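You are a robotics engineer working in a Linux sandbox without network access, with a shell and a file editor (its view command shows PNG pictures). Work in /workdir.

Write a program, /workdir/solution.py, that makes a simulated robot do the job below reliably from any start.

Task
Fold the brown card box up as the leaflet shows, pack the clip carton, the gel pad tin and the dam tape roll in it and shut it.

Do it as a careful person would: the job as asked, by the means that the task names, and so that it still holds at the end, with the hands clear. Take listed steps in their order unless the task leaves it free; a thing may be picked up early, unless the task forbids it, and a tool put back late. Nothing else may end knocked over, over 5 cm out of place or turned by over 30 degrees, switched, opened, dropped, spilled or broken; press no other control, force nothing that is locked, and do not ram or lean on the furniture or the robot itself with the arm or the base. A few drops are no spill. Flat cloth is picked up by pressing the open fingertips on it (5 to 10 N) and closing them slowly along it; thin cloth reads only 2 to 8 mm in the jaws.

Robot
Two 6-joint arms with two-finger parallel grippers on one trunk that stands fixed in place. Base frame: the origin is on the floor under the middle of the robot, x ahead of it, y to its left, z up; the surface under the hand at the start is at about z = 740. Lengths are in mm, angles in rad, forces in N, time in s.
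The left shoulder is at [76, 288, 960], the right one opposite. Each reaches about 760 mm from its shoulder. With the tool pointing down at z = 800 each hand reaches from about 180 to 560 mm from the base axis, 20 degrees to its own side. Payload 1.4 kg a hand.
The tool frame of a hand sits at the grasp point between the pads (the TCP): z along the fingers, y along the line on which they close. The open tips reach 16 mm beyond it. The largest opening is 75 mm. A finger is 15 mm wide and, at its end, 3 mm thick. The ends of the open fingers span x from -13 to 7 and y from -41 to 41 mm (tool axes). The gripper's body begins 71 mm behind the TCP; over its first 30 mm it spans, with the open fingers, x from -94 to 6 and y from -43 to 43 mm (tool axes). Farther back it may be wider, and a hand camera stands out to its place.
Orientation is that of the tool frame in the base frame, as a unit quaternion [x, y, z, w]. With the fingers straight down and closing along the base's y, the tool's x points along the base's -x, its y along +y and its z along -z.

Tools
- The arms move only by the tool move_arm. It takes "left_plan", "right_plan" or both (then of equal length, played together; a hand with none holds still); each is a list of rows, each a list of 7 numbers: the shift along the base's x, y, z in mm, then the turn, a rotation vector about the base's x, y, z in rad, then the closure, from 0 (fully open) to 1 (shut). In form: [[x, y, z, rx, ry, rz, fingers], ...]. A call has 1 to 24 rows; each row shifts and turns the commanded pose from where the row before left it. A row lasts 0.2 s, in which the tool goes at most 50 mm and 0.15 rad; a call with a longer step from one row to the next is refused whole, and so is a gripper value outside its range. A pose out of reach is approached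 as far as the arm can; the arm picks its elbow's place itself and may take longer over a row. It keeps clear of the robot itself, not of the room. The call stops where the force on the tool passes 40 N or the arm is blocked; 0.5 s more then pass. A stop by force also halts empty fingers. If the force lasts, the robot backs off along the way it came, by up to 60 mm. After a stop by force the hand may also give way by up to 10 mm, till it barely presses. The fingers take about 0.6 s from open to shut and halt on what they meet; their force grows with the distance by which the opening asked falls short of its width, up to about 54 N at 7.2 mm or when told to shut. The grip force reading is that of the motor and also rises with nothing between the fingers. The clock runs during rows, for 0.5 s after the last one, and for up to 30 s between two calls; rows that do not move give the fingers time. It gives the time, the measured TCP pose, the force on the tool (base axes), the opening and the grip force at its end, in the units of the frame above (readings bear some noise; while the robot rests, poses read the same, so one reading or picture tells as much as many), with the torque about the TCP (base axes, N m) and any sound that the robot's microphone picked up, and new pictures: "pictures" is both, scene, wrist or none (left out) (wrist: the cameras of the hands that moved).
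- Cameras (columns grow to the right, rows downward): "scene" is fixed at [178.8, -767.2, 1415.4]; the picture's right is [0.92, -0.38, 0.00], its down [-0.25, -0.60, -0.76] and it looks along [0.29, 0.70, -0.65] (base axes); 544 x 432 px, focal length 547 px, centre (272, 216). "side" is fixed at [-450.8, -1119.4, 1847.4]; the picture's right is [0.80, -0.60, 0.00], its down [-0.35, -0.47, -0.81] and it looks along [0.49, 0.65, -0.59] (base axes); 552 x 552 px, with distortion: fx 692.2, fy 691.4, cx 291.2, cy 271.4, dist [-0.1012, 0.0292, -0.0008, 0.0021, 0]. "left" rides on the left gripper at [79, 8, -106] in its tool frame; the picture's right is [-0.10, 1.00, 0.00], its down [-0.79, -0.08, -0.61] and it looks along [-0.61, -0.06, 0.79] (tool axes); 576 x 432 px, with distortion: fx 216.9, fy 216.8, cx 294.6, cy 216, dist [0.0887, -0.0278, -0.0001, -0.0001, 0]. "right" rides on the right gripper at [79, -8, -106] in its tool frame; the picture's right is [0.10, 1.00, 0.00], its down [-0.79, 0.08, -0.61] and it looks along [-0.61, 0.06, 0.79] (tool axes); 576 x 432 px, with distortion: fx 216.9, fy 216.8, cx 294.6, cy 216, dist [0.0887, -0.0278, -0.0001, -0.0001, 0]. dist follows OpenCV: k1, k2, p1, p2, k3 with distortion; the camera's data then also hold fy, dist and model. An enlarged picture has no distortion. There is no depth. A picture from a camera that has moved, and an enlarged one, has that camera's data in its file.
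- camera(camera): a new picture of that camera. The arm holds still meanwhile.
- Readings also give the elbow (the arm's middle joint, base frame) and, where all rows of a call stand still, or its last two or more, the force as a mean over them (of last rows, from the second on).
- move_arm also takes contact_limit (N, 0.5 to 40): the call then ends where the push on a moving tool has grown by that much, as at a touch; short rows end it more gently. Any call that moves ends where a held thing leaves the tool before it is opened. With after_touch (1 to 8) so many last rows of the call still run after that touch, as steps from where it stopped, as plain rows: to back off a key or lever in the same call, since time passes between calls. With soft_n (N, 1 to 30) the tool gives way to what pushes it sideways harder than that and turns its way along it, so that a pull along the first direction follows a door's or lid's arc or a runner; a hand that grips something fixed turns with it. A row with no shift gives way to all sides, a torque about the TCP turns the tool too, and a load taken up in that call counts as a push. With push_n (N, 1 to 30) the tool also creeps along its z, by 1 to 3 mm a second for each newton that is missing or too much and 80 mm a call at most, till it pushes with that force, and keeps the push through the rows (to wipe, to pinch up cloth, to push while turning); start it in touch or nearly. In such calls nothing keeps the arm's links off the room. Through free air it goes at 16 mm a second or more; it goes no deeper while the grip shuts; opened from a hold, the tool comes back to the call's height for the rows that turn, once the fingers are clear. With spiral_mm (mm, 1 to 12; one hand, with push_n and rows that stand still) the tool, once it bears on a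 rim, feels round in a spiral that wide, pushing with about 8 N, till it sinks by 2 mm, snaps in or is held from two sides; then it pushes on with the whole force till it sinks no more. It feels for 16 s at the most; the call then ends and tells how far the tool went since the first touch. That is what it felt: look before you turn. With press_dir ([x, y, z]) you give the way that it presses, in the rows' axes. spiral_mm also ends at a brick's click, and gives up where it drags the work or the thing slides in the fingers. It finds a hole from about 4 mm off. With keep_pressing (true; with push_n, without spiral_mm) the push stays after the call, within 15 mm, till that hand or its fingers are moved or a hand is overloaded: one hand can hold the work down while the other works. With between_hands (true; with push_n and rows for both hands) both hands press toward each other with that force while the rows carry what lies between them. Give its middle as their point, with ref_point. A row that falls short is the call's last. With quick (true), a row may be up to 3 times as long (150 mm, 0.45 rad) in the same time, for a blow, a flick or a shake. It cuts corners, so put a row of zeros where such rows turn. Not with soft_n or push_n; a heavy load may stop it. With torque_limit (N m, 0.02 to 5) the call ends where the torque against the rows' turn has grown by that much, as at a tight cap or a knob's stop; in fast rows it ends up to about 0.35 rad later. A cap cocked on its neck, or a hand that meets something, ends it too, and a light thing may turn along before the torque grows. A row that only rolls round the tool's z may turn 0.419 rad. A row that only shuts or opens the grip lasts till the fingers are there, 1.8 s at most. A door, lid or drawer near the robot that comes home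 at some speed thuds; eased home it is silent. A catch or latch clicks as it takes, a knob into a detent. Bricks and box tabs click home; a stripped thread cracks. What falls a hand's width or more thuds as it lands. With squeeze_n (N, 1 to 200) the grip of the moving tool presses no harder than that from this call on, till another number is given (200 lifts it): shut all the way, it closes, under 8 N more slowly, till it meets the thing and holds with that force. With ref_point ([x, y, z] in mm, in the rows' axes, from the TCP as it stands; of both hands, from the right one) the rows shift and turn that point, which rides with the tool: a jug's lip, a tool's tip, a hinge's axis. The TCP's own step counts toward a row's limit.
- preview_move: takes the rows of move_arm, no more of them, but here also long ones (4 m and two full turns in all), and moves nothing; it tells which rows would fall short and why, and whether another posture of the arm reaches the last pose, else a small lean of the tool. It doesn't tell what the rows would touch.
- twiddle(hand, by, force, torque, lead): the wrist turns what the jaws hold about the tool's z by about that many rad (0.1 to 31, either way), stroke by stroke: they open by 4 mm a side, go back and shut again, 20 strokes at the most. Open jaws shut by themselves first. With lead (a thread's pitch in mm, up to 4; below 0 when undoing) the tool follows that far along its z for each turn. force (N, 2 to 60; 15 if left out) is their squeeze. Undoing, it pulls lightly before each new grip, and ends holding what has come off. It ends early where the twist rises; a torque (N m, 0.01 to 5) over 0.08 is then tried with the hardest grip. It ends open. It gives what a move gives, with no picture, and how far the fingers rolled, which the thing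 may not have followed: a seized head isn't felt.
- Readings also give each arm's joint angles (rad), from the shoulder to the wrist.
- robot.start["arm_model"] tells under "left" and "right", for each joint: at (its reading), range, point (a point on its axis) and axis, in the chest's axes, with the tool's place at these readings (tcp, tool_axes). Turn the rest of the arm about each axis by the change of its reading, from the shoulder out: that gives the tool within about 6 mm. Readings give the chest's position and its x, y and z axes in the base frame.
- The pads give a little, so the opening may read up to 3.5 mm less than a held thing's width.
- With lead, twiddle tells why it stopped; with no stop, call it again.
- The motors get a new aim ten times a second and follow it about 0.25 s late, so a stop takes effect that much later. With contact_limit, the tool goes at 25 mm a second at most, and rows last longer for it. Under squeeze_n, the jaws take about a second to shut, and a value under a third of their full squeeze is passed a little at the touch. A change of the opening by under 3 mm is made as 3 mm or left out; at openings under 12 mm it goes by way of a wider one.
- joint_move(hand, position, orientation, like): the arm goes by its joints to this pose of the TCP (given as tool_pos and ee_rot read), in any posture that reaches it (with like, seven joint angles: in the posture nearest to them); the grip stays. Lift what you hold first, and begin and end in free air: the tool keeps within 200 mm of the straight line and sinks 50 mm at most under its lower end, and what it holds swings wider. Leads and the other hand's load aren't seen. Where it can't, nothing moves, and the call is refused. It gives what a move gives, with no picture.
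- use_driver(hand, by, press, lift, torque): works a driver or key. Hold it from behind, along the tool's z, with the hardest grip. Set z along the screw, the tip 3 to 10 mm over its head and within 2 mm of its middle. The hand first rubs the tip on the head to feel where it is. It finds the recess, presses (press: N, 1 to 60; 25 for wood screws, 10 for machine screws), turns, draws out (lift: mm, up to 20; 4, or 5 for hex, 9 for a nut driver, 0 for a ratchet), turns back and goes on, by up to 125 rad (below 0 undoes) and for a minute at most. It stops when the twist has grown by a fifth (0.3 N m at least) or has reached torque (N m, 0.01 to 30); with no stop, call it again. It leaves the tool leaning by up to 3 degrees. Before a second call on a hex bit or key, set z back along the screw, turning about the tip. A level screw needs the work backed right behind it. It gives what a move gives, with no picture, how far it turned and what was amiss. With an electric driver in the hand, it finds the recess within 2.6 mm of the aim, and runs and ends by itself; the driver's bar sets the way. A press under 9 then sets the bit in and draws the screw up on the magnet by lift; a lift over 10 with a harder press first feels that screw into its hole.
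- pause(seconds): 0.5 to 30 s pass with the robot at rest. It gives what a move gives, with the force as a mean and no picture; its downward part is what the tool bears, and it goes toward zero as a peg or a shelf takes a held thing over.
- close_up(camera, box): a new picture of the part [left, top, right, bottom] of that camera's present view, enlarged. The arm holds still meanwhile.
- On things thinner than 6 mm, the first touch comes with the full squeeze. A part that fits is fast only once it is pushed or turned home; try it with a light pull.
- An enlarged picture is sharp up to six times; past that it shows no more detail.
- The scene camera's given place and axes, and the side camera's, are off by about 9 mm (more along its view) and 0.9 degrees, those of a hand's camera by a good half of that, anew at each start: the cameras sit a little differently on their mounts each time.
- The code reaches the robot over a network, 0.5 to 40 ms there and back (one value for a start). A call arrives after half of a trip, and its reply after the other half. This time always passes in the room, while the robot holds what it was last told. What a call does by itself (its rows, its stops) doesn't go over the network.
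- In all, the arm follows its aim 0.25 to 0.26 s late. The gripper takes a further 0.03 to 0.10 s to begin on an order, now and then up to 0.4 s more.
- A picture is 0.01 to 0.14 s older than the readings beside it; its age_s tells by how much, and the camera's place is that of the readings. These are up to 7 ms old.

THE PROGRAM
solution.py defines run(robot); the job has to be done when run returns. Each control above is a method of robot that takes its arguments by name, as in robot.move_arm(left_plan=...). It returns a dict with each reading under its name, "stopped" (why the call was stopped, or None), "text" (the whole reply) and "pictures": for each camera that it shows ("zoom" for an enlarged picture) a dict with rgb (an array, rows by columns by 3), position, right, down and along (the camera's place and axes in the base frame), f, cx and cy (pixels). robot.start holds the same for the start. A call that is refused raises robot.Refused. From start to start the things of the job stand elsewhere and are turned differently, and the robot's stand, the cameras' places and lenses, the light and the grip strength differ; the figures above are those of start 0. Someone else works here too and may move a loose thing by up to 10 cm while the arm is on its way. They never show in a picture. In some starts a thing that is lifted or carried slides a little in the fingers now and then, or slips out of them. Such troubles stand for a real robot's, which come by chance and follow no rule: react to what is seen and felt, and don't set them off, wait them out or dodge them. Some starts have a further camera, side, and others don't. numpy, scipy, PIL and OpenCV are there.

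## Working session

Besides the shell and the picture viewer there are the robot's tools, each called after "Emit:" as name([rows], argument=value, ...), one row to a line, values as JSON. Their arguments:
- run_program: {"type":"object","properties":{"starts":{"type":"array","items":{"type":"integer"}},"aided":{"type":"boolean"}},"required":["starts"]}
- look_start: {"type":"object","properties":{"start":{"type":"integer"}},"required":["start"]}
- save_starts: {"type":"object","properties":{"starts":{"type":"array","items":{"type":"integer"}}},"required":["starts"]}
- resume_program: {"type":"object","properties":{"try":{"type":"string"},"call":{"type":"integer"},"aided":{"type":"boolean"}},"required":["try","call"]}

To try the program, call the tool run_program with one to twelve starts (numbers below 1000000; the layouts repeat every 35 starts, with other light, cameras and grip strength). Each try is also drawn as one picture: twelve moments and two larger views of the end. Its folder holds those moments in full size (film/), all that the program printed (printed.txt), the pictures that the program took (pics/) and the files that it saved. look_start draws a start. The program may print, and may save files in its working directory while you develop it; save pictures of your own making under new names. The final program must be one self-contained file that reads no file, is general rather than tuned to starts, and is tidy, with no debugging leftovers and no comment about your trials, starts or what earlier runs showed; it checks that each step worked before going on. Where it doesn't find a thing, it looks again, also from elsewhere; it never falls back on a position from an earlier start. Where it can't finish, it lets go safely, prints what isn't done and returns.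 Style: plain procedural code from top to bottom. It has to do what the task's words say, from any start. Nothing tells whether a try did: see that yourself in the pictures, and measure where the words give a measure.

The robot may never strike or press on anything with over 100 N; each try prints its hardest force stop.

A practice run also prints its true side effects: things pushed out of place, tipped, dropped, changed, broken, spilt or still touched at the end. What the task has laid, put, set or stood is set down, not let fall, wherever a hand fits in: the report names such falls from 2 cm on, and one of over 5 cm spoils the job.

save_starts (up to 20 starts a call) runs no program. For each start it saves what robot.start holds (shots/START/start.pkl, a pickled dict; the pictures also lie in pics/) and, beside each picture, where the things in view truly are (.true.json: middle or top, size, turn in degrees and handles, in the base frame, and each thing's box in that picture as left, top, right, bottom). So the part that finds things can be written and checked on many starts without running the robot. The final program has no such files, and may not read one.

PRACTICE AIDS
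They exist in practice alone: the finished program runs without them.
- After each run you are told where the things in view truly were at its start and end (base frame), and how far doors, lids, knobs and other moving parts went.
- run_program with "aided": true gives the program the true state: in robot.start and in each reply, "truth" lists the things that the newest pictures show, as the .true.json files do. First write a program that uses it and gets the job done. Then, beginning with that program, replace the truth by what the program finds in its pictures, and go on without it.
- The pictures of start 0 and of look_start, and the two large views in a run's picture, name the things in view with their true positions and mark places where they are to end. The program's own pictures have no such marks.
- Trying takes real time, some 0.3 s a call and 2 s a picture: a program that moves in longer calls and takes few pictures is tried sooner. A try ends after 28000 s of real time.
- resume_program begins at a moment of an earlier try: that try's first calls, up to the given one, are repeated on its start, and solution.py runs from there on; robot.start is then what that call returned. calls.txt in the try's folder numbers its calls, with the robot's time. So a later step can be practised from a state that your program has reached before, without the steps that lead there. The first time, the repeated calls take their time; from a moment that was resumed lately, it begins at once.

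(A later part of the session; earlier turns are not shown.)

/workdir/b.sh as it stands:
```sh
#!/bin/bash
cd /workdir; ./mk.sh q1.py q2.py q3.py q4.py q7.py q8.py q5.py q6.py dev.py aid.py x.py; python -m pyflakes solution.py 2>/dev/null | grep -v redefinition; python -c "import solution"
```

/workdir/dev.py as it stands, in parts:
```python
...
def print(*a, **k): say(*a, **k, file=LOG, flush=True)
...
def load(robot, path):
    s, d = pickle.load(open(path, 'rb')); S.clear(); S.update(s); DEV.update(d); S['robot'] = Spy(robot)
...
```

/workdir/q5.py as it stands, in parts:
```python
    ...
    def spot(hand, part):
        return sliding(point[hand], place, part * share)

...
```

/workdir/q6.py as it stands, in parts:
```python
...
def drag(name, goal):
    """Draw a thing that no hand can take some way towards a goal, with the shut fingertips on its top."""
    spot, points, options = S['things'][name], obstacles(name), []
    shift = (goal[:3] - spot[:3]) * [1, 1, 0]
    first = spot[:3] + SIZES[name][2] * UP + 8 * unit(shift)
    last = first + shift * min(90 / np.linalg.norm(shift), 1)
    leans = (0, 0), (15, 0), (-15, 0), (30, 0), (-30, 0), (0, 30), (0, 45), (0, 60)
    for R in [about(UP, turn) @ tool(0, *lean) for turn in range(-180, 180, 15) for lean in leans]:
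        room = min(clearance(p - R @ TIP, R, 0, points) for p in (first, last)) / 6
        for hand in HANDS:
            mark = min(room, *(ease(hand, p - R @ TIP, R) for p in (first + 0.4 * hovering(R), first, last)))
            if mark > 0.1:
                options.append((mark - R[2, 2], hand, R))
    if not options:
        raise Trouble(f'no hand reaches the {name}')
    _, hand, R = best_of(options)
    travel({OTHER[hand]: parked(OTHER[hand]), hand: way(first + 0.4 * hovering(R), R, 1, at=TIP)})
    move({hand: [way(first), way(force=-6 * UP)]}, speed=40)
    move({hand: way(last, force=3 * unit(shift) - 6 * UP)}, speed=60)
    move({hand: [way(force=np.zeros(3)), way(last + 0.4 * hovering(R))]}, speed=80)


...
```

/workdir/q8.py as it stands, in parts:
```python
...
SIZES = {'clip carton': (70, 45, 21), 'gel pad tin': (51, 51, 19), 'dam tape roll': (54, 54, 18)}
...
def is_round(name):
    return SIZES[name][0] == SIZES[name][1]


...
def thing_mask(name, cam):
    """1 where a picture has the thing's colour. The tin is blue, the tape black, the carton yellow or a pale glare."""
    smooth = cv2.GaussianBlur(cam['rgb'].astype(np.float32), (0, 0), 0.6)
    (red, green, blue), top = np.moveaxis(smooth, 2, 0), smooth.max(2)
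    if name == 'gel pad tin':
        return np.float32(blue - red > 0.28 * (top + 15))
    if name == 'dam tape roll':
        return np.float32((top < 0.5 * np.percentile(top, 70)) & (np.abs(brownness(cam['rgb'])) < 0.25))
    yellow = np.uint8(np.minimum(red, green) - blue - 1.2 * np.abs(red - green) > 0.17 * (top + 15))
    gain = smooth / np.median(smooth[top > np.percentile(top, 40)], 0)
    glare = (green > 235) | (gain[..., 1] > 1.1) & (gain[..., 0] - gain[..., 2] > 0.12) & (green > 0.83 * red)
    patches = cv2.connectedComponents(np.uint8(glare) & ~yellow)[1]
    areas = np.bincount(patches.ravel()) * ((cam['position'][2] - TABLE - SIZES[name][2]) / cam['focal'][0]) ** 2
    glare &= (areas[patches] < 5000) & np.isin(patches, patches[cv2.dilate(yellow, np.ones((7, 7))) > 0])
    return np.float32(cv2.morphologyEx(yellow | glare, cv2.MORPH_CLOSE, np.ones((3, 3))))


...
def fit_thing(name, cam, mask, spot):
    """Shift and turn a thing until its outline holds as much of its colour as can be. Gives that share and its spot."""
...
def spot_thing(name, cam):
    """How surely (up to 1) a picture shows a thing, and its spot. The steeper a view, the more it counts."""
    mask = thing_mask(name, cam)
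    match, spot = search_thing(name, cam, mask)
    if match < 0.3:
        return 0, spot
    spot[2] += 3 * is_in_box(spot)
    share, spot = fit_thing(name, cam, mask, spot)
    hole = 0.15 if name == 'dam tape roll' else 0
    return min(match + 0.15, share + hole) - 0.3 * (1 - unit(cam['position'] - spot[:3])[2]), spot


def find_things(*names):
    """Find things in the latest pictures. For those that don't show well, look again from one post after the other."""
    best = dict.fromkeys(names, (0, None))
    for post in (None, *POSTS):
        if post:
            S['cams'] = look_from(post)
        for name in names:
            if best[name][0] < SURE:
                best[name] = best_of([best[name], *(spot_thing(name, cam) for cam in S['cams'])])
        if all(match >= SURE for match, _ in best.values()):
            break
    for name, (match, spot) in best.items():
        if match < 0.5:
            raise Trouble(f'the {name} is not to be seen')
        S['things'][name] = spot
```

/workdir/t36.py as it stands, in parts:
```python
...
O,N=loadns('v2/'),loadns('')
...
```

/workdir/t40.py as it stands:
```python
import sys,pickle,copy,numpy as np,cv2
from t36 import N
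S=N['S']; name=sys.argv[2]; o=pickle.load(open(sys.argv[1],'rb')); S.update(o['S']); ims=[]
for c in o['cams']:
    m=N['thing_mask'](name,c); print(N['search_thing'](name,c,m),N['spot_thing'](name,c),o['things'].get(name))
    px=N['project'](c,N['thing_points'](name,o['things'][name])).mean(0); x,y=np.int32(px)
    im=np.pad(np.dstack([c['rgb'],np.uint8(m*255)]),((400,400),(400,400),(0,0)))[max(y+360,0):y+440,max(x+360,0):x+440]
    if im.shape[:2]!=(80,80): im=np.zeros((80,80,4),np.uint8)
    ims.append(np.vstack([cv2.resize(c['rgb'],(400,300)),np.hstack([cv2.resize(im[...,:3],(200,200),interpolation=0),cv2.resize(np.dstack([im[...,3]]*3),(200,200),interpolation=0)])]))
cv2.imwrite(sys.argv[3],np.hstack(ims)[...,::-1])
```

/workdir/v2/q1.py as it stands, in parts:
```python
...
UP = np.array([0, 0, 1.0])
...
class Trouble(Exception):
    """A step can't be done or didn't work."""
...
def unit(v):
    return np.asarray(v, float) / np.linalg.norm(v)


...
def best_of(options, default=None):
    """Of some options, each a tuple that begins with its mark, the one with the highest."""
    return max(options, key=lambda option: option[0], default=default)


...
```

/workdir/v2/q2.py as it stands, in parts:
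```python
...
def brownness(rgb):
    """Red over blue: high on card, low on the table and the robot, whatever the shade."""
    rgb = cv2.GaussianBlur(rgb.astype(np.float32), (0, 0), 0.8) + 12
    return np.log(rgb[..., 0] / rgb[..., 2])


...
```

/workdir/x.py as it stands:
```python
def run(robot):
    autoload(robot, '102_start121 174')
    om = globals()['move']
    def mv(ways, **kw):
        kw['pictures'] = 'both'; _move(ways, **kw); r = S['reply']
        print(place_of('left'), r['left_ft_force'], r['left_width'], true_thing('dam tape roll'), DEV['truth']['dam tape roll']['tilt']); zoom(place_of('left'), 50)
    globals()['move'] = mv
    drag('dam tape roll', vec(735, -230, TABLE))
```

View /workdir/v1.png

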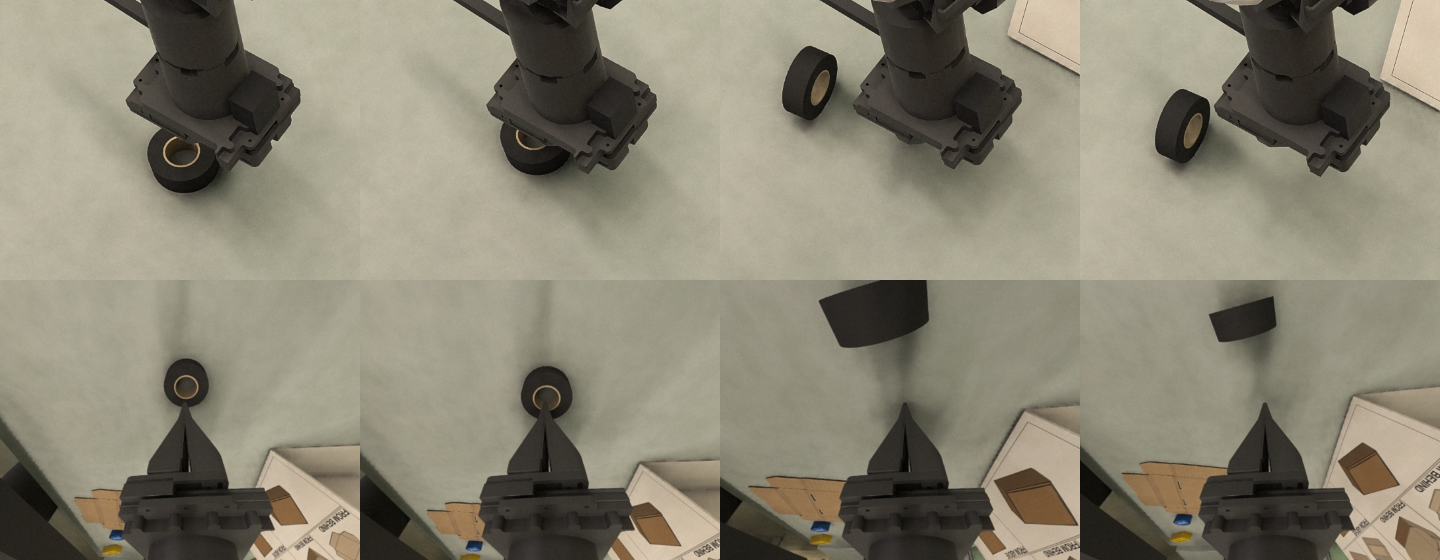

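```bash
cd /workdir && python - <<'E'
s=open('q6.py').read()
s=s.replace("first = spot[:3] + SIZES[name][2] * UP + 8 * unit(shift)","first = spot[:3] + SIZES[name][2] * UP - 6 * unit(shift)  # behind its middle, so that it doesn't tip")
open('q6.py','w').write(s)
s=open('q8.py').read()
s=s.replace("    share, spot = fit_thing(name, cam, mask, spot)\n","    share, spot = best_of(fit_thing(name, cam, mask, spot + [0, 0, 0, turn]) for turn in (0, 90)[:2 - is_round(name)])\n")
s=s.replace("(np.abs(brownness(cam['rgb'])) < 0.25))","(np.abs(brownness(cam['rgb'])) < 0.25) | (top < 0.28 * np.percentile(top, 70)))")
open('q8.py','w').write(s)
E
python t40.py runs/102_start74/obs_022.pkl 'dam tape roll' v1.png; python t40.py runs/102_start78/obs_029.pkl 'clip carton' v2.png | tail -1
cat > t38.py <<'E'
"""things: v2 against current on recorded looks"""
import os; os.environ['OMP_NUM_THREADS']=os.environ['OPENBLAS_NUM_THREADS']='1'
import sys,pickle,glob,copy,numpy as np,cv2
cv2.setNumThreads(0)
from multiprocessing import Pool
from t36 import O,N
def job(f):
    o=pickle.load(open(f,'rb')); out=[]
    if o['kind']=='box' or o['off'] is None: return out
    for n in ([o['name']] if o['kind']=='thing' else O['SIZES']):
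        if n=='gel pad tin' or n not in o['things']: continue
        for i,c in enumerate(o['cams']):
            r=[]
            for G in (O,N):
                G['S'].clear(); G['S'].update(copy.deepcopy(o['S'])); m,s=G['spot_thing'](n,c); d=s-o['things'][n]-[*o['off'],0]
                r+=[m,np.hypot(*d[:2]),abs(G['wrap'](2*d[3]))/2]
            out.append((f,n,i,o['kind'],*r))
    return out
fs=sorted(sum([glob.glob(f'runs/{a}_*/obs_*.pkl') for a in sys.argv[1:]],[]))
with Pool(2) as p: pickle.dump(sum(p.map(job,fs,4),[]),open('t38.pkl','wb'))
E
time python t38.py 095 102
```

```text
(np.float32(0.676012), array([652.,  60., 740.,   0.])) (np.float64(0.504164850492192), array([654.,  64., 740.,   0.])) [659.  54. 743.  41.]
(np.float32(0.5347675), array([652.,  58., 740.,   0.])) (np.float64(0.5389098403848205), array([656.,  56., 740.,   0.])) [659.  54. 743.  41.]
(np.float32(0.59442985), array([654.,  62., 740.,   0.])) (np.float64(0.5677779264220978), array([657.,  64., 740.,   0.])) [659.  54. 743.  41.]
(np.float32(0.7702395), array([ 442., -426.,  740.,  165.])) (np.float64(0.8440560101573199), array([ 444., -414.,  740.,  253.])) [ 442. -415.  740. -107.]
real	6m21.205s
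user	11m34.682s
sys	0m53.063s
```

```bash
cd /workdir && python - <<'E'
import pickle,numpy as np
R=pickle.load(open('t38.pkl','rb'))
for n in ('clip carton','dam tape roll'):
    for kind in ('things','thing'):
        a=np.array([r[4:] for r in R if r[1]==n and r[3]==kind],float); print(n,kind,len(a))
        for lab,b in (('old',a[:,:3]),('new',a[:,3:])):
            ok=b[:,1]<20; 
            print('  ',lab,'true: >=.72',(ok&(b[:,0]>=.72)).sum(),'>=.5',(ok&(b[:,0]>=.5)).sum(),'>=.42',(ok&(b[:,0]>=.42)).sum(),'err',np.percentile(b[ok&(b[:,0]>=.72),1],[50,90,100]).round(1),'yaw>15',(ok&(b[:,0]>=.5)&(b[:,2]>15)).sum() if 'carton' in n else '','| false top',np.sort(b[~ok,0])[::-1][:10].round(2))
for r in R:
    if r[8]>=20 and r[7]>0.5: print(r[0][5:],r[1:4],np.round(r[4:],2))
E
```

```text
clip carton things 648
   old true: >=.72 329 >=.5 451 >=.42 461 err [ 3.   9.2 13. ] yaw>15 11 | false top [0.6  0.59 0.59 0.56 0.56 0.54 0.53 0.52 0.52 0.51]
   new true: >=.72 348 >=.5 461 >=.42 470 err [ 3.1  8.8 13. ] yaw>15 18 | false top [0.65 0.6  0.59 0.56 0.56 0.54 0.51 0.5  0.48 0.48]
clip carton thing 33
   old true: >=.72 33 >=.5 33 >=.42 33 err [2.1 4.7 6.6] yaw>15 0 | false top []
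   new true: >=.72 33 >=.5 33 >=.42 33 err [2.1 4.7 6.6] yaw>15 0 | false top []
dam tape roll things 648
   old true: >=.72 193 >=.5 316 >=.42 365 err [1.6 3.6 7.3] yaw>15  | false top [0.36 0.36 0.35 0.32 0.3  0.3  0.23 0.   0.   0.  ]
   new true: >=.72 216 >=.5 341 >=.42 377 err [1.6 3.5 7.3] yaw>15  | false top [0.66 0.66 0.63 0.63 0.63 0.61 0.39 0.38 0.38 0.37]
dam tape roll thing 27
   old true: >=.72 25 >=.5 27 >=.42 27 err [2.7 5.1 7.2] yaw>15  | false top []
   new true: >=.72 27 >=.5 27 >=.42 27 err [2.7 4.4 6.5] yaw>15  | false top []
095_start116/obs_041.pkl ('dam tape roll', 2, 'things') [0.0000e+00 3.9581e+02 8.0000e+01 6.1000e-01 7.5707e+02 8.0000e+01]
095_start116/obs_045.pkl ('dam tape roll', 2, 'things') [0.0000e+00 4.2652e+02 8.0000e+01 6.6000e-01 7.5834e+02 8.0000e+01]
095_start116/obs_046.pkl ('dam tape roll', 2, 'things') [0.0000e+00 4.2652e+02 8.0000e+01 6.6000e-01 7.5834e+02 8.0000e+01]
095_start116/obs_050.pkl ('dam tape roll', 2, 'things') [  0.   230.45  81.     0.63 306.6   81.  ]
095_start116/obs_051.pkl ('dam tape roll', 2, 'things') [  0.   230.45  81.     0.63 306.6   81.  ]
095_start116/obs_052.pkl ('dam tape roll', 2, 'things') [  0.   230.45  81.     0.63 306.6   81.  ]
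095_start121/obs_050.pkl ('clip carton', 2, 'things') [  0.56 522.32  76.     0.56 522.32  76.  ]
095_start125/obs_003.pkl ('clip carton', 0, 'things') [5.60000e-01 1.04551e+03 2.00000e+00 5.60000e-01 1.04551e+03 2.00000e+00]
095_start125/obs_032.pkl ('clip carton', 0, 'things') [5.90000e-01 1.04227e+03 5.00000e+00 5.90000e-01 1.04227e+03 5.00000e+00]
102_start121/obs_023.pkl ('clip carton', 2, 'things') [  0.59 348.69  41.     0.65 348.23  41.  ]
102_start121/obs_024.pkl ('clip carton', 2, 'things') [  0.6  265.72  21.     0.6  265.72  21.  ]
102_start121/obs_025.pkl ('clip carton', 2, 'things') [  0.51 231.91  41.     0.51 231.91  41.  ]
102_start121/obs_026.pkl ('clip carton', 2, 'things') [  0.54 235.3   53.     0.54 235.3   53.  ]
```

```bash
cd /workdir && python - <<'E'
import pickle,numpy as np
np.set_printoptions(suppress=True)
R=pickle.load(open('t38.pkl','rb'))
for r in R:
    if r[1]=='clip carton' and ((r[4]>=.5 and r[5]<20 and r[6]>15) or (r[7]>=.5 and r[8]<20 and r[9]>15)): print(r[0][5:],r[2],np.round(r[4:],2))
s=open('q8.py').read()
s=s.replace(" | (top < 0.28 * np.percentile(top, 70)))",")")
s=s.replace("        if match < 0.5:\n            raise Trouble(f'the {name} is not to be seen')","        if match < 0.42:\n            raise Trouble(f'the {name} is not to be seen')")
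open('q8.py','w').write(s)
E
diff v2/q8.py q8.py
```

```text
095_start107/obs_030.pkl 2 [ 0.54 14.6   8.    0.55 18.52 60.  ]
095_start112/obs_001.pkl 1 [ 0.61  8.92  3.    0.65 12.34 62.  ]
095_start112/obs_038.pkl 2 [ 0.52 23.14 11.    0.54 16.52 63.  ]
095_start112/obs_043.pkl 2 [ 0.53 14.63  9.    0.53 15.64 64.  ]
095_start116/obs_042.pkl 1 [ 0.56 11.6  31.    0.56 11.6  31.  ]
095_start116/obs_042.pkl 2 [ 0.67 10.17  5.    0.69 17.46 86.  ]
095_start116/obs_047.pkl 2 [ 0.63 11.02 18.    0.66 18.49 87.  ]
095_start118/obs_038.pkl 2 [ 0.52 25.01 12.    0.54 17.93 64.  ]
095_start118/obs_043.pkl 2 [ 0.53 21.84 10.    0.53 19.03 63.  ]
095_start119/obs_035.pkl 2 [ 0.56 12.08  2.    0.58 17.16 62.  ]
095_start119/obs_040.pkl 2 [ 0.55 14.89  6.    0.56 16.71 62.  ]
095_start124/obs_033.pkl 2 [ 0.57 11.87  3.    0.58 17.04 66.  ]
095_start124/obs_038.pkl 2 [ 0.56 16.44  5.    0.57 15.65 63.  ]
095_start125/obs_036.pkl 2 [ 0.55 14.23  3.    0.57 18.44 62.  ]
095_start125/obs_041.pkl 2 [ 0.55 14.71  8.    0.56 19.11 62.  ]
102_start70/obs_001.pkl 1 [ 0.66  6.21 66.    0.79  1.39  1.  ]
102_start70/obs_002.pkl 1 [ 0.66  6.21 66.    0.79  1.39  1.  ]
102_start70/obs_014.pkl 1 [ 0.7   6.45 71.    0.81  2.06  0.  ]
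102_start70/obs_020.pkl 1 [ 0.64  7.7  77.    0.73  2.54  2.  ]
102_start70/obs_021.pkl 1 [ 0.64  6.86 75.    0.74  2.54  2.  ]
102_start78/obs_001.pkl 1 [ 0.52  8.05 81.    0.52  8.05 81.  ]
102_start78/obs_002.pkl 1 [ 0.52  8.05 81.    0.52  8.05 81.  ]
102_start78/obs_021.pkl 2 [ 0.67  9.5  24.    0.67  9.5  24.  ]
102_start78/obs_029.pkl 2 [ 0.76  5.66 63.    0.84  4.55  0.  ]
12a13,16
> def is_in_box(spot):
>     return encloses(PANELS['base'][3], *((spot[:3] - S['box']['p']) @ S['box']['R'])[:2])
> 
> 
58c62
<         score[:int(S['edge'] / step)] = score[350:] = score[:, :65] = score[:, -65:] = -1
---
>         score[:int(S['edge'] / step)] = score[380:] = score[:, :65] = score[:, -65:] = -1
86,87c90,91
<     spot[2] += 3 * encloses(PANELS['base'][3], *((spot[:3] - S['box']['p']) @ S['box']['R'])[:2])
<     share, spot = fit_thing(name, cam, mask, spot)
---
>     spot[2] += 3 * is_in_box(spot)
>     share, spot = best_of(fit_thing(name, cam, mask, spot + [0, 0, 0, turn]) for turn in (0, 90)[:2 - is_round(name)])
104c108
<         if match < 0.5:
---
>         if match < 0.42:
```

```bash
cd /workdir && python - <<'E'
s=open('q8.py').read()
s=s.replace("    share, spot = best_of(fit_thing(name, cam, mask, spot + [0, 0, 0, turn]) for turn in (0, 90)[:2 - is_round(name)])\n",
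"""    share, spot = fit_thing(name, cam, mask, spot)
    if not is_round(name):  # seen aslant it looks about square, so it may lie crosswise
        other = fit_thing(name, cam, mask, spot + [0, 0, 0, 90])
        if other[0] > share + 0.05:
            share, spot = other
""")
open('q8.py','w').write(s)
E
python t40.py runs/102_start78/obs_029.pkl 'clip carton' v2.png | tail -1;  python t40.py runs/102_start70/obs_014.pkl 'clip carton' v2.png;  python t40.py runs/102_start70/obs_020.pkl 'clip carton' v2.png; echo 'def run(robot): full(robot)' > x.py; ./b.sh
```

```text
(np.float32(0.7702395), array([ 442., -426.,  740.,  165.])) (np.float64(0.8442606149492252), array([ 444., -414.,  740.,  252.])) [ 442. -415.  740. -107.]
(np.float32(0.99057496), array([368., 118., 740.,   0.])) (np.float64(0.9317755394029138), array([366., 117., 740.,   4.])) [ 362.  116.  740. -175.]
(np.float32(0.75936484), array([356., 116., 740., 105.])) (np.float64(0.8074299077603788), array([368., 118., 740., 185.])) [ 362.  116.  740. -175.]
(np.float32(0.03733009), array([ 184., -380.,  740.,  120.])) (0, array([ 184., -380.,  740.,  120.])) [ 362.  116.  740. -175.]
(np.float32(0.9945257), array([286., 150., 740.,  15.])) (np.float64(0.9815280365169101), array([286., 150., 740.,  18.])) [ 281.  148.  740. -163.]
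(np.float32(0.85709727), array([298., 152., 740., 105.])) (np.float64(0.7260234923334171), array([288., 150., 740., 199.])) [ 281.  148.  740. -163.]
(np.float32(0.0063238665), array([ 188., -372.,  740.,  150.])) (0, array([ 188., -372.,  740.,  150.])) [ 281.  148.  740. -163.]
```

Emit:
run_program(starts=[23,24,26,28,29,32], aided=true)

```text
start 23: the program ran to its end; ended at 1289 s after 491 calls; force stops 0; side effects: none; picture: runs/104_start23/film.png
truly, at the start (base frame, mm): brown card box middle [411.0, -127.0, 741.0], turned -58.0 degrees; clip carton middle [415.0, -370.0, 750.0], turned 102.0 degrees; brown card box inside top [413.0, -126.0, 743.0], turned -58.0 degrees; gel pad tin middle [290.0, -376.0, 749.0], turned -58.0 degrees; dam tape roll middle [544.0, 166.0, 749.0], turned -60.0 degrees; brown card box left side middle [353.0, -32.0, 741.0], turned to 0.0 degrees (shut 90.0, open 0.0); brown card box left front ear middle [272.0, -82.0, 741.0], turned to -0.0 degrees (shut 90.0, open 0.0); brown card box inner wall middle [284.0, -205.0, 741.0], turned to -0.0 degrees (shut 90.0, open 0.0); brown card box wall top middle [308.0, -191.0, 741.0], turned to -0.0 degrees (shut 90.0, open 0.0); brown card box front wall middle [331.0, -176.0, 741.0], turned to -0.0 degrees (shut 90.0, open 0.0); brown card box right front ear middle [389.0, -271.0, 741.0], turned to -0.0 degrees (shut 90.0, open 0.0); brown card box left back ear middle [432.0, 17.0, 741.0], turned to 0.0 degrees (shut 90.0, open 0.0); brown card box right side middle [470.0, -221.0, 741.0], turned to 0.0 degrees (shut 90.0, open 0.0); brown card box back wall middle [491.0, -78.0, 741.0], turned to -0.0 degrees (shut 90.0, open 0.0); brown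 card box left lid wing middle [516.0, 56.0, 741.0], turned to 0.0 degrees (shut 90.0, open 0.0); brown card box right back ear middle [549.0, -172.0, 741.0], turned to 0.0 degrees (shut 90.0, open 0.0)
truly, at the end (base frame, mm): brown card box middle [378.0, -27.0, 741.0], turned 0.0 degrees; clip carton middle [422.0, -24.0, 753.0], turned -91.0 degrees; brown card box inside top [378.0, -25.0, 743.0], turned 0.0 degrees; gel pad tin middle [371.0, -3.0, 752.0], turned -61.0 degrees; dam tape roll middle [327.0, -45.0, 752.0], turned -62.0 degrees; brown card box wall top middle [377.0, -93.0, 791.0], turned to 89.3 degrees (shut 90.0, open 0.0); brown card box left front ear middle [321.0, -92.0, 765.0], turned to 89.6 degrees (shut 90.0, open 0.0); brown card box front wall middle [377.0, -96.0, 766.0], turned to 89.4 degrees (shut 90.0, open 0.0); brown card box inner wall middle [377.0, -89.0, 766.0], turned to 89.9 degrees (shut 90.0, open 0.0); brown card box lid flap middle [377.0, -85.0, 769.0], turned to 86.5 degrees (shut 90.0, open 0.0); brown card box right front ear middle [435.0, -93.0, 766.0], turned to 89.6 degrees (shut 90.0, open 0.0); brown card box left back ear middle [320.0, 40.0, 765.0], turned to 89.5 degrees (shut 90.0, open 0.0); brown card box back wall middle [378.0, 43.0, 766.0], turned to 87.4 degrees (shut 90.0, open 0.0); brown card box left side middle [292.0, -26.0, 766.0], turned to 91.1 degrees (shut 90.0, open 0.0); brown card box left lid wing middle [295.0, -22.0, 771.0], turned to 89.0 degrees (shut 90.0, open 0.0); brown card box lid middle [378.0, -20.0, 790.0], turned to 93.2 degrees (shut 90.0, open 0.0)
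truly, parts that move: brown card box left side turns from 90 (shut) to 0 (open) degrees: 0 at the start, 0 to 138.4 on the way, 91.1 at the end; brown card box left front ear turns from 90 (shut) to 0 (open) degrees: -0 at the start, -8 to 154 on the way, 89.6 at the end; brown card box inner wall turns from 90 (shut) to 0 (open) degrees: -0 at the start, -0 to 109.7 on the way, 89.9 at the end; brown card box wall top turns from 90 (shut) to 0 (open) degrees: -0 at the start, -0.4 to 97.7 on the way, 89.3 at the end; brown card box front wall turns from 90 (shut) to 0 (open) degrees: -0 at the start, -1.7 to 90.7 on the way, 89.4 at the end; brown card box right front ear turns from 90 (shut) to 0 (open) degrees: -0 at the start, -12.6 to 149.2 on the way, 89.6 at the end; brown card box left back ear turns from 90 (shut) to 0 (open) degrees: 0 at the start, -8 to 153.9 on the way, 89.5 at the end; brown card box right side turns from 90 (shut) to 0 (open) degrees: 0 at the start, 0 to 140.6 on the way, 89.3 at the end
['The box is folded, packed and shut.'] drawn back 0

start 24: the program ran to its end; ended at 1166 s after 418 calls; force stops 0; side effects: none; picture: runs/104_start24/film.png
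truly, at the start (base frame, mm): brown card box middle [380.0, 81.0, 741.0], turned -52.0 degrees; clip carton middle [694.0, -174.0, 750.0], turned 141.0 degrees; brown card box inside top [381.0, 82.0, 743.0], turned -52.0 degrees; gel pad tin middle [469.0, -201.0, 749.0], turned -180.0 degrees; dam tape roll middle [395.0, 365.0, 749.0], turned -55.0 degrees; brown card box left back ear middle [386.0, 226.0, 741.0], turned to 0.0 degrees (shut 90.0, open 0.0); brown card box left side middle [312.0, 169.0, 741.0], turned to 0.0 degrees (shut 90.0, open 0.0); brown card box back wall middle [454.0, 139.0, 741.0], turned to -0.0 degrees (shut 90.0, open 0.0); brown card box left lid wing middle [466.0, 274.0, 741.0], turned to 0.0 degrees (shut 90.0, open 0.0); brown card box lid middle [525.0, 192.0, 741.0], turned to -0.0 degrees (shut 90.0, open 0.0); brown card box left front ear middle [237.0, 111.0, 741.0], turned to -0.0 degrees (shut 90.0, open 0.0); brown card box front wall middle [306.0, 24.0, 741.0], turned to -0.0 degrees (shut 90.0, open 0.0); brown card box right back ear middle [522.0, 50.0, 741.0], turned to 0.0 degrees (shut 90.0, open 0.0); brown card box lid flap middle [591.0, 244.0, 741.0], turned to 0.0 degrees (shut 90.0, open 0.0); brown card box wall top middle [284.0, 7.0, 741.0], turned to -0.0 degrees (shut 90.0, open 0.0); brown card box right side middle [448.0, -7.0, 741.0], turned to -0.0 degrees (shut 90.0, open 0.0)
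truly, at the end (base frame, mm): brown card box middle [385.0, -35.0, 741.0], turned -3.0 degrees; clip carton middle [430.0, -39.0, 753.0], turned -93.0 degrees; brown card box inside top [385.0, -33.0, 743.0], turned -3.0 degrees; dam tape roll middle [333.0, -52.0, 752.0], turned -58.0 degrees; brown card box wall top middle [382.0, -100.0, 791.0], turned to 88.9 degrees (shut 90.0, open 0.0); brown card box left front ear middle [325.0, -98.0, 765.0], turned to 89.6 degrees (shut 90.0, open 0.0); brown card box front wall middle [382.0, -104.0, 766.0], turned to 89.4 degrees (shut 90.0, open 0.0); brown card box inner wall middle [382.0, -97.0, 766.0], turned to 90.3 degrees (shut 90.0, open 0.0); brown card box lid flap middle [382.0, -92.0, 770.0], turned to 86.7 degrees (shut 90.0, open 0.0); brown card box right front ear middle [439.0, -103.0, 766.0], turned to 89.6 degrees (shut 90.0, open 0.0); brown card box left back ear middle [330.0, 34.0, 765.0], turned to 89.5 degrees (shut 90.0, open 0.0); brown card box left side middle [299.0, -30.0, 766.0], turned to 91.2 degrees (shut 90.0, open 0.0); brown card box back wall middle [388.0, 36.0, 766.0], turned to 87.4 degrees (shut 90.0, open 0.0); brown card box left lid wing middle [303.0, -26.0, 772.0], turned to 88.6 degrees (shut 90.0, open 0.0); brown card box lid middle [385.0, -27.0, 790.0], turned to 92.9 degrees (shut 90.0, open 0.0); brown card box right back ear middle [447.0, 29.0, 766.0], turned to 89.4 degrees (shut 90.0, open 0.0)
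truly, parts that move: brown card box left back ear turns from 90 (shut) to 0 (open) degrees: 0 at the start, -8.6 to 153.8 on the way, 89.5 at the end; brown card box left side turns from 90 (shut) to 0 (open) degrees: 0 at the start, 0 to 138.7 on the way, 91.2 at the end; brown card box back wall turns from 90 (shut) to 0 (open) degrees: -0 at the start, -0.8 to 90.5 on the way, 87.4 at the end; brown card box left lid wing turns from 90 (shut) to 0 (open) degrees: 0 at the start, 0 to 150.1 on the way, 88.6 at the end; brown card box lid turns from 90 (shut) to 0 (open) degrees: -0 at the start, -0.8 to 92.9 on the way, 92.9 at the end; brown card box left front ear turns from 90 (shut) to 0 (open) degrees: -0 at the start, -8.6 to 153.5 on the way, 89.6 at the end; brown card box front wall turns from 90 (shut) to 0 (open) degrees: -0 at the start, -1.8 to 90.8 on the way, 89.4 at the end; brown card box right back ear turns from 90 (shut) to 0 (open) degrees: 0 at the start, -8.4 to 154.1 on the way, 89.4 at the end
['The box is folded, packed and shut.'] drawn back 0

start 26: the program ran to its end; ended at 1195 s after 436 calls; force stops 0; side effects: none; picture: runs/104_start26/film.png
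truly, at the start (base frame, mm): brown card box middle [463.0, -6.0, 741.0], turned -83.0 degrees; clip carton middle [511.0, -292.0, 750.0], turned -101.0 degrees; brown card box inside top [464.0, -5.0, 743.0], turned -83.0 degrees; gel pad tin middle [662.0, -302.0, 749.0], turned 27.0 degrees; dam tape roll middle [502.0, 229.0, 749.0], turned -75.0 degrees; brown card box right front ear middle [383.0, -128.0, 741.0], turned to -0.0 degrees (shut 90.0, open 0.0); brown card box left front ear middle [354.0, 92.0, 741.0], turned to -0.0 degrees (shut 90.0, open 0.0); brown card box inner wall middle [315.0, -25.0, 741.0], turned to 0.0 degrees (shut 90.0, open 0.0); brown card box wall top middle [342.0, -21.0, 741.0], turned to -0.0 degrees (shut 90.0, open 0.0); brown card box front wall middle [370.0, -18.0, 741.0], turned to -0.0 degrees (shut 90.0, open 0.0); brown card box right side middle [477.0, -116.0, 741.0], turned to -0.0 degrees (shut 90.0, open 0.0); brown card box left side middle [448.0, 105.0, 741.0], turned to -0.0 degrees (shut 90.0, open 0.0); brown card box right back ear middle [569.0, -104.0, 741.0], turned to 0.0 degrees (shut 90.0, open 0.0); brown card box left back ear middle [541.0, 116.0, 741.0], turned to 0.0 degrees (shut 90.0, open 0.0); brown card box back wall middle [556.0, 7.0, 741.0], turned to -0.0 degrees (shut 90.0, open 0.0); brown card box right lid wing middle [659.0, -81.0, 741.0], turned to 0.0 degrees (shut 90.0, open 0.0)
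truly, at the end (base frame, mm): brown card box middle [387.0, -24.0, 741.0], turned -1.0 degrees; clip carton middle [433.0, -23.0, 753.0], turned -91.0 degrees; brown card box inside top [387.0, -22.0, 743.0], turned -1.0 degrees; gel pad tin middle [381.0, 0.0, 752.0], turned 73.0 degrees; dam tape roll middle [341.0, -44.0, 752.0], turned -75.0 degrees; brown card box left front ear middle [329.0, -89.0, 766.0], turned to 89.6 degrees (shut 90.0, open 0.0); brown card box wall top middle [386.0, -90.0, 791.0], turned to 90.4 degrees (shut 90.0, open 0.0); brown card box front wall middle [386.0, -93.0, 766.0], turned to 89.4 degrees (shut 90.0, open 0.0); brown card box inner wall middle [386.0, -86.0, 766.0], turned to 88.7 degrees (shut 90.0, open 0.0); brown card box lid flap middle [386.0, -82.0, 770.0], turned to 86.7 degrees (shut 90.0, open 0.0); brown card box right front ear middle [444.0, -91.0, 766.0], turned to 89.6 degrees (shut 90.0, open 0.0); brown card box left back ear middle [330.0, 43.0, 766.0], turned to 89.5 degrees (shut 90.0, open 0.0); brown card box back wall middle [389.0, 46.0, 766.0], turned to 87.4 degrees (shut 90.0, open 0.0); brown card box left side middle [301.0, -22.0, 766.0], turned to 90.6 degrees (shut 90.0, open 0.0); brown card box left lid wing middle [305.0, -18.0, 772.0], turned to 88.7 degrees (shut 90.0, open 0.0); brown card box lid middle [388.0, -17.0, 790.0], turned to 92.9 degrees (shut 90.0, open 0.0)
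truly, parts that move: brown card box right front ear turns from 90 (shut) to 0 (open) degrees: -0 at the start, -14.3 to 153.4 on the way, 89.6 at the end; brown card box left front ear turns from 90 (shut) to 0 (open) degrees: -0 at the start, -6.4 to 153.8 on the way, 89.6 at the end; brown card box inner wall turns from 90 (shut) to 0 (open) degrees: 0 at the start, 0 to 109.1 on the way, 88.7 at the end; brown card box wall top turns from 90 (shut) to 0 (open) degrees: -0 at the start, -0.2 to 98.2 on the way, 90.4 at the end; brown card box front wall turns from 90 (shut) to 0 (open) degrees: -0 at the start, -3.5 to 91.3 on the way, 89.4 at the end; brown card box right side turns from 90 (shut) to 0 (open) degrees: -0 at the start, -0 to 141.4 on the way, 89.4 at the end; brown card box left side turns from 90 (shut) to 0 (open) degrees: -0 at the start, -0 to 137.7 on the way, 90.6 at the end; brown card box right back ear turns from 90 (shut) to 0 (open) degrees: 0 at the start, -14.3 to 153.9 on the way, 89.4 at the end
['The box is folded, packed and shut.'] drawn back 0

start 28: the program ran to its end; ended at 1157 s after 423 calls; force stops 0; side effects: none; picture: runs/104_start28/film.png
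truly, at the start (base frame, mm): brown card box middle [470.0, -60.0, 741.0], turned -176.0 degrees; clip carton middle [251.0, -397.0, 750.0], turned 49.0 degrees; brown card box inside top [470.0, -62.0, 743.0], turned -176.0 degrees; gel pad tin middle [416.0, -415.0, 749.0], turned 79.0 degrees; dam tape roll middle [508.0, 177.0, 749.0], turned -170.0 degrees; brown card box right front ear middle [352.0, 27.0, 741.0], turned to -0.0 degrees (shut 90.0, open 0.0); brown card box right lid wing middle [383.0, -252.0, 741.0], turned to 0.0 degrees (shut 90.0, open 0.0); brown card box right side middle [359.0, -68.0, 741.0], turned to -0.0 degrees (shut 90.0, open 0.0); brown card box right back ear middle [366.0, -161.0, 741.0], turned to 0.0 degrees (shut 90.0, open 0.0); brown card box wall top middle [461.0, 61.0, 741.0], turned to -0.0 degrees (shut 90.0, open 0.0); brown card box inner wall middle [459.0, 89.0, 741.0], turned to 0.0 degrees (shut 90.0, open 0.0); brown card box front wall middle [463.0, 34.0, 741.0], turned to -0.0 degrees (shut 90.0, open 0.0); brown card box lid middle [483.0, -242.0, 741.0], turned to -0.0 degrees (shut 90.0, open 0.0); brown card box back wall middle [477.0, -153.0, 741.0], turned to -0.0 degrees (shut 90.0, open 0.0); brown card box lid flap middle [489.0, -325.0, 741.0], turned to 0.0 degrees (shut 90.0, open 0.0); brown card box left lid wing middle [583.0, -237.0, 741.0], turned to 0.0 degrees (shut 90.0, open 0.0)
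truly, at the end (base frame, mm): brown card box middle [391.0, -25.0, 741.0], turned -1.0 degrees; clip carton middle [436.0, -24.0, 753.0], turned 89.0 degrees; brown card box inside top [391.0, -23.0, 743.0], turned -1.0 degrees; gel pad tin middle [382.0, 1.0, 752.0], turned 79.0 degrees; dam tape roll middle [345.0, -42.0, 752.0], turned -171.0 degrees; brown card box left front ear middle [333.0, -90.0, 766.0], turned to 89.6 degrees (shut 90.0, open 0.0); brown card box wall top middle [390.0, -91.0, 790.0], turned to 90.7 degrees (shut 90.0, open 0.0); brown card box front wall middle [390.0, -94.0, 766.0], turned to 89.4 degrees (shut 90.0, open 0.0); brown card box inner wall middle [390.0, -87.0, 766.0], turned to 88.5 degrees (shut 90.0, open 0.0); brown card box lid flap middle [390.0, -83.0, 768.0], turned to 85.9 degrees (shut 90.0, open 0.0); brown card box left back ear middle [333.0, 42.0, 766.0], turned to 89.5 degrees (shut 90.0, open 0.0); brown card box back wall middle [392.0, 45.0, 766.0], turned to 87.5 degrees (shut 90.0, open 0.0); brown card box left side middle [304.0, -24.0, 766.0], turned to 90.5 degrees (shut 90.0, open 0.0); brown card box left lid wing middle [308.0, -19.0, 771.0], turned to 88.4 degrees (shut 90.0, open 0.0); brown card box lid middle [391.0, -18.0, 789.0], turned to 93.8 degrees (shut 90.0, open 0.0); brown card box right back ear middle [451.0, 40.0, 766.0], turned to 89.4 degrees (shut 90.0, open 0.0)
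truly, parts that move: brown card box right front ear turns from 90 (shut) to 0 (open) degrees: -0 at the start, -8.7 to 154.4 on the way, 89.6 at the end; brown card box right lid wing turns from 90 (shut) to 0 (open) degrees: 0 at the start, 0 to 151.6 on the way, 88.9 at the end; brown card box right side turns from 90 (shut) to 0 (open) degrees: -0 at the start, -0 to 138.8 on the way, 89.4 at the end; brown card box right back ear turns from 90 (shut) to 0 (open) degrees: 0 at the start, -8.7 to 153.2 on the way, 89.4 at the end; brown card box wall top turns from 90 (shut) to 0 (open) degrees: -0 at the start, -0.2 to 98.1 on the way, 90.7 at the end; brown card box inner wall turns from 90 (shut) to 0 (open) degrees: 0 at the start, 0 to 98.2 on the way, 88.5 at the end; brown card box front wall turns from 90 (shut) to 0 (open) degrees: -0 at the start, -2.3 to 91.1 on the way, 89.4 at the end; brown card box lid turns from 90 (shut) to 0 (open) degrees: -0 at the start, -0.8 to 93.8 on the way, 93.8 at the end
['The box is folded, packed and shut.'] drawn back 0

start 29: the program ran to its end; ended at 1191 s after 435 calls; force stops 0; side effects: none; picture: runs/104_start29/film.png
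truly, at the start (base frame, mm): brown card box middle [366.0, 159.0, 741.0], turned -128.0 degrees; clip carton middle [269.0, -55.0, 750.0], turned 13.0 degrees; brown card box inside top [367.0, 158.0, 743.0], turned -128.0 degrees; gel pad tin middle [262.0, -209.0, 749.0], turned -128.0 degrees; dam tape roll middle [224.0, 369.0, 749.0], turned 138.0 degrees; brown card box right side middle [298.0, 71.0, 741.0], turned to 0.0 degrees (shut 90.0, open 0.0); brown card box right back ear middle [372.0, 14.0, 741.0], turned to 0.0 degrees (shut 90.0, open 0.0); brown card box inner wall middle [247.0, 250.0, 741.0], turned to -0.0 degrees (shut 90.0, open 0.0); brown card box wall top middle [269.0, 233.0, 741.0], turned to -0.0 degrees (shut 90.0, open 0.0); brown card box front wall middle [291.0, 216.0, 741.0], turned to -0.0 degrees (shut 90.0, open 0.0); brown card box left front ear middle [358.0, 305.0, 741.0], turned to -0.0 degrees (shut 90.0, open 0.0); brown card box right front ear middle [223.0, 129.0, 741.0], turned to -0.0 degrees (shut 90.0, open 0.0); brown card box right lid wing middle [451.0, -34.0, 741.0], turned to 0.0 degrees (shut 90.0, open 0.0); brown card box back wall middle [440.0, 102.0, 741.0], turned to -0.0 degrees (shut 90.0, open 0.0); brown card box left side middle [433.0, 247.0, 741.0], turned to 0.0 degrees (shut 90.0, open 0.0); brown card box lid middle [510.0, 48.0, 741.0], turned to -0.0 degrees (shut 90.0, open 0.0)
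truly, at the end (base frame, mm): brown card box middle [400.0, -28.0, 741.0], turned -2.0 degrees; clip carton middle [446.0, -29.0, 753.0], turned 89.0 degrees; brown card box inside top [401.0, -26.0, 743.0], turned -2.0 degrees; gel pad tin middle [390.0, -3.0, 752.0], turned -129.0 degrees; dam tape roll middle [355.0, -48.0, 752.0], turned 136.0 degrees; brown card box left front ear middle [341.0, -92.0, 766.0], turned to 89.6 degrees (shut 90.0, open 0.0); brown card box wall top middle [399.0, -94.0, 791.0], turned to 89.2 degrees (shut 90.0, open 0.0); brown card box front wall middle [399.0, -97.0, 766.0], turned to 89.4 degrees (shut 90.0, open 0.0); brown card box inner wall middle [399.0, -90.0, 766.0], turned to 89.9 degrees (shut 90.0, open 0.0); brown card box lid flap middle [399.0, -86.0, 768.0], turned to 86.7 degrees (shut 90.0, open 0.0); brown card box right front ear middle [456.0, -95.0, 766.0], turned to 89.6 degrees (shut 90.0, open 0.0); brown card box left back ear middle [343.0, 40.0, 766.0], turned to 89.5 degrees (shut 90.0, open 0.0); brown card box left side middle [314.0, -25.0, 766.0], turned to 89.4 degrees (shut 90.0, open 0.0); brown card box left lid wing middle [318.0, -21.0, 771.0], turned to 88.4 degrees (shut 90.0, open 0.0); brown card box back wall middle [402.0, 42.0, 766.0], turned to 88.0 degrees (shut 90.0, open 0.0); brown card box lid middle [401.0, -21.0, 789.0], turned to 93.1 degrees (shut 90.0, open 0.0)
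truly, parts that move: brown card box right side turns from 90 (shut) to 0 (open) degrees: 0 at the start, 0 to 136.9 on the way, 89.3 at the end; brown card box right back ear turns from 90 (shut) to 0 (open) degrees: 0 at the start, -4.8 to 152.9 on the way, 89.4 at the end; brown card box inner wall turns from 90 (shut) to 0 (open) degrees: -0 at the start, -0 to 108.5 on the way, 89.9 at the end; brown card box wall top turns from 90 (shut) to 0 (open) degrees: -0 at the start, -0.4 to 97.6 on the way, 89.2 at the end; brown card box front wall turns from 90 (shut) to 0 (open) degrees: -0 at the start, -0.8 to 91.1 on the way, 89.4 at the end; brown card box left front ear turns from 90 (shut) to 0 (open) degrees: -0 at the start, -10.9 to 153.5 on the way, 89.6 at the end; brown card box right front ear turns from 90 (shut) to 0 (open) degrees: -0 at the start, -4.9 to 153.8 on the way, 89.6 at the end; brown card box right lid wing turns from 90 (shut) to 0 (open) degrees: 0 at the start, 0 to 151.5 on the way, 89.1 at the end
['The box is folded, packed and shut.'] drawn back 0

start 32: the program ran to its end; ended at 1306 s after 482 calls; force stops 1, the hardest at 40 N; side effects: none; picture: runs/104_start32/film.png
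truly, at the start (base frame, mm): brown card box middle [445.0, 45.0, 741.0], turned 105.0 degrees; clip carton middle [453.0, -304.0, 750.0], turned -77.0 degrees; brown card box inside top [443.0, 45.0, 743.0], turned 105.0 degrees; gel pad tin middle [433.0, -171.0, 749.0], turned 62.0 degrees; dam tape roll middle [485.0, 322.0, 749.0], turned 157.0 degrees; brown card box right back ear middle [325.0, 128.0, 741.0], turned to 0.0 degrees (shut 90.0, open 0.0); brown card box right side middle [415.0, 153.0, 741.0], turned to 0.0 degrees (shut 90.0, open 0.0); brown card box left lid wing middle [292.0, -100.0, 741.0], turned to 0.0 degrees (shut 90.0, open 0.0); brown card box left back ear middle [384.0, -86.0, 741.0], turned to 0.0 degrees (shut 90.0, open 0.0); brown card box right lid wing middle [239.0, 93.0, 741.0], turned to 0.0 degrees (shut 90.0, open 0.0); brown card box back wall middle [354.0, 21.0, 741.0], turned to -0.0 degrees (shut 90.0, open 0.0); brown card box right front ear middle [507.0, 177.0, 741.0], turned to -0.0 degrees (shut 90.0, open 0.0); brown card box left side middle [474.0, -62.0, 741.0], turned to -0.0 degrees (shut 90.0, open 0.0); brown card box lid middle [269.0, -3.0, 741.0], turned to -0.0 degrees (shut 90.0, open 0.0); brown card box front wall middle [535.0, 70.0, 741.0], turned to -0.0 degrees (shut 90.0, open 0.0); brown card box wall top middle [562.0, 77.0, 741.0], turned to -0.0 degrees (shut 90.0, open 0.0)
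truly, at the end (base frame, mm): brown card box middle [378.0, -31.0, 741.0], turned -2.0 degrees; clip carton middle [423.0, -32.0, 753.0], turned 88.0 degrees; brown card box inside top [379.0, -29.0, 743.0], turned -2.0 degrees; gel pad tin middle [373.0, -5.0, 752.0], turned 62.0 degrees; dam tape roll middle [332.0, -46.0, 752.0], turned 155.0 degrees; brown card box wall top middle [376.0, -97.0, 791.0], turned to 89.2 degrees (shut 90.0, open 0.0); brown card box left front ear middle [319.0, -94.0, 766.0], turned to 89.6 degrees (shut 90.0, open 0.0); brown card box front wall middle [376.0, -100.0, 766.0], turned to 89.4 degrees (shut 90.0, open 0.0); brown card box inner wall middle [376.0, -93.0, 766.0], turned to 90.0 degrees (shut 90.0, open 0.0); brown card box lid flap middle [376.0, -89.0, 770.0], turned to 86.7 degrees (shut 90.0, open 0.0); brown card box right front ear middle [433.0, -99.0, 766.0], turned to 89.6 degrees (shut 90.0, open 0.0); brown card box left back ear middle [323.0, 37.0, 766.0], turned to 89.5 degrees (shut 90.0, open 0.0); brown card box back wall middle [381.0, 39.0, 766.0], turned to 87.4 degrees (shut 90.0, open 0.0); brown card box left side middle [292.0, -27.0, 766.0], turned to 90.8 degrees (shut 90.0, open 0.0); brown card box left lid wing middle [296.0, -23.0, 772.0], turned to 88.3 degrees (shut 90.0, open 0.0); brown card box lid middle [379.0, -24.0, 790.0], turned to 93.0 degrees (shut 90.0, open 0.0)
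truly, parts that move: brown card box right back ear turns from 90 (shut) to 0 (open) degrees: 0 at the start, -12.7 to 153.6 on the way, 89.4 at the end; brown card box right side turns from 90 (shut) to 0 (open) degrees: 0 at the start, 0 to 140.6 on the way, 89.3 at the end; brown card box left lid wing turns from 90 (shut) to 0 (open) degrees: 0 at the start, -0.2 to 149.4 on the way, 88.3 at the end; brown card box left back ear turns from 90 (shut) to 0 (open) degrees: 0 at the start, -7.7 to 154.2 on the way, 89.5 at the end; brown card box right lid wing turns from 90 (shut) to 0 (open) degrees: 0 at the start, 0 to 150.8 on the way, 88.4 at the end; brown card box back wall turns from 90 (shut) to 0 (open) degrees: -0 at the start, -1.3 to 90.5 on the way, 87.4 at the end; brown card box right front ear turns from 90 (shut) to 0 (open) degrees: -0 at the start, -12.7 to 153.8 on the way, 89.6 at the end; brown card box left side turns from 90 (shut) to 0 (open) degrees: -0 at the start, -0 to 138.3 on the way, 90.8 at the end
['The box is folded, packed and shut.'] drawn back 1
```

```bash
cd /workdir && python sm.py 104 | cut -c1-200; cp q*.py /tmp/; mkdir -p v3; cp q[1-8].py v3/
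```

```text
== 104_start23 28 steps; last: shut_lid lid | seen #50 0.82 373 -28 -0.6 bw=87 lid=91 lf=88 | err 1.2 1.0 -0.3
  239 roll_front front wall: seen #20 0.82 360 3 0.3 fw=51 wt=33 iw=72 rfe=90 | err 1.4 0.3 -0.4 wt:33(56) iw:72(52)
  again 286 roll_front front wall after: seen #20 0.82 360 3 0.3 fw=51 wt=33 iw=72 rfe=90 | err 1.4 0.3 -0.4 wt:33(56) iw:72(52)
  357 fold_wing left lid wing: seen #26 0.45 439 -141 7.8 llw=102 | err 1.6 3.8 0.8 llw:102(89)
  The box is folded, packed and shut.
== 104_start24 26 steps; last: shut_lid lid | seen #43 0.82 386 -29 -2.4 bw=86 lid=89 lf=88 | err 0.8 0.7 0.2
  again 26 set_aside clip carton after: found #2 +0 carton [ 627.  -167.5  740.   141. ] err 3 0 1; tin [ 472.  -197.5  740.     0. ] err 2 -1 0; roll
  The box is folded, packed and shut.
== 104_start26 26 steps; last: shut_lid lid | seen #47 0.87 387 -19 -0.8 bw=87 lid=89 lf=88 | err 1.4 0.4 0.4
  hover #4 0.78 tin [ 667.  -293.5  740.     0. ] err 6 3 0
  312 fold_wing left lid wing: seen #24 0.60 449 -134 7.0 bw=40 llw=90 | err 3.8 1.2 0.3
  312 fold_wing left lid wing: seen #25 0.60 449 -134 7.0  | err 3.8 1.2 0.3
  324 hold_front [ 400. -120. : seen #26 0.57 413 -118 18.5  | err 4.0 1.2 0.9
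  324 hold_front [ 400. -120. : seen #27 0.57 413 -118 18.5  | err 4.0 1.2 0.9
  327 fold_wing right lid wing: seen #28 0.57 413 -117 18.0 bw=34 rlw=90 | err 4.2 1.2 0.2
  327 fold_wing right lid wing: seen #29 0.57 412 -117 18.0  | err 4.2 1.2 0.2
  hover #37 0.92 tin [ 539.  -408.5  740.     0. ] err 6 1 0
  The box is folded, packed and shut.
== 104_start28 26 steps; last: shut_lid lid | seen #45 0.77 380 -25 -1.1 bw=88 lid=93 lf=88 llw=90 | err 0.7 -0.8 -0.3
  35 slide_blank [338. 0. -90: seen #5 0.08 327 -10 -81.6  | err -26.4 -41.3 23.2
  292 hold_front [ 440. -150. : seen #21 0.63 438 -139 5.5 b=0 | err -0.3 -3.6 -0.2
  292 hold_front [ 440. -150. : seen #22 0.63 438 -139 5.5  | err -0.3 -3.6 -0.2
  The box is folded, packed and shut.
== 104_start29 26 steps; last: shut_lid lid | seen #43 0.75 387 -32 -2.2 bw=88 lid=89 lf=87 | err 0.3 -0.8 -0.8 lid:89(93)
  55 slide_blank [338. 0. -90: seen #7 0.21 342 28 -98.8  | err -5.4 -11.9 2.9
  hover #38 0.88 roll [216.5 368.5 740.    0. ] err 7 2 0
  The box is folded, packed and shut.
== 104_start32 31 steps; last: shut_lid lid | seen #52 0.86 381 -23 -1.6 bw=87 lid=92 lf=88 llw=90 | err 1.6 1.0 0.4
  62 slide_blank [338. 0. -90: seen #9 0.05 353 66 -134.7  | err -29.8 -45.8 37.1
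  74 slide_blank [338. 0. -90: seen #11 0.07 323 -2 -94.9  | err -43.5 -76.6 34.9
  85 slide_blank [338. 0. -90: seen #13 0.39 350 36 -102.3  | err -3.5 -4.6 2.0
  STOP 210 grip_card:1290 stopped in row 1 (right hand): the force on the tool passed its limit at 40 N 
  again 217 fold_ear left back ear after: seen #22 0.84 353 3 -0.2 lbe=4 | err 0.4 0.0 0.3
  356 fold_wing left lid wing: seen #31 0.73 446 -138 6.7 llw=87 | err 4.1 -0.0 0.8
  hover #42 0.85 tin [ 333.5 -409.5  740.     0. ] err 7 -3 0
  The box is folded, packed and shut.
```

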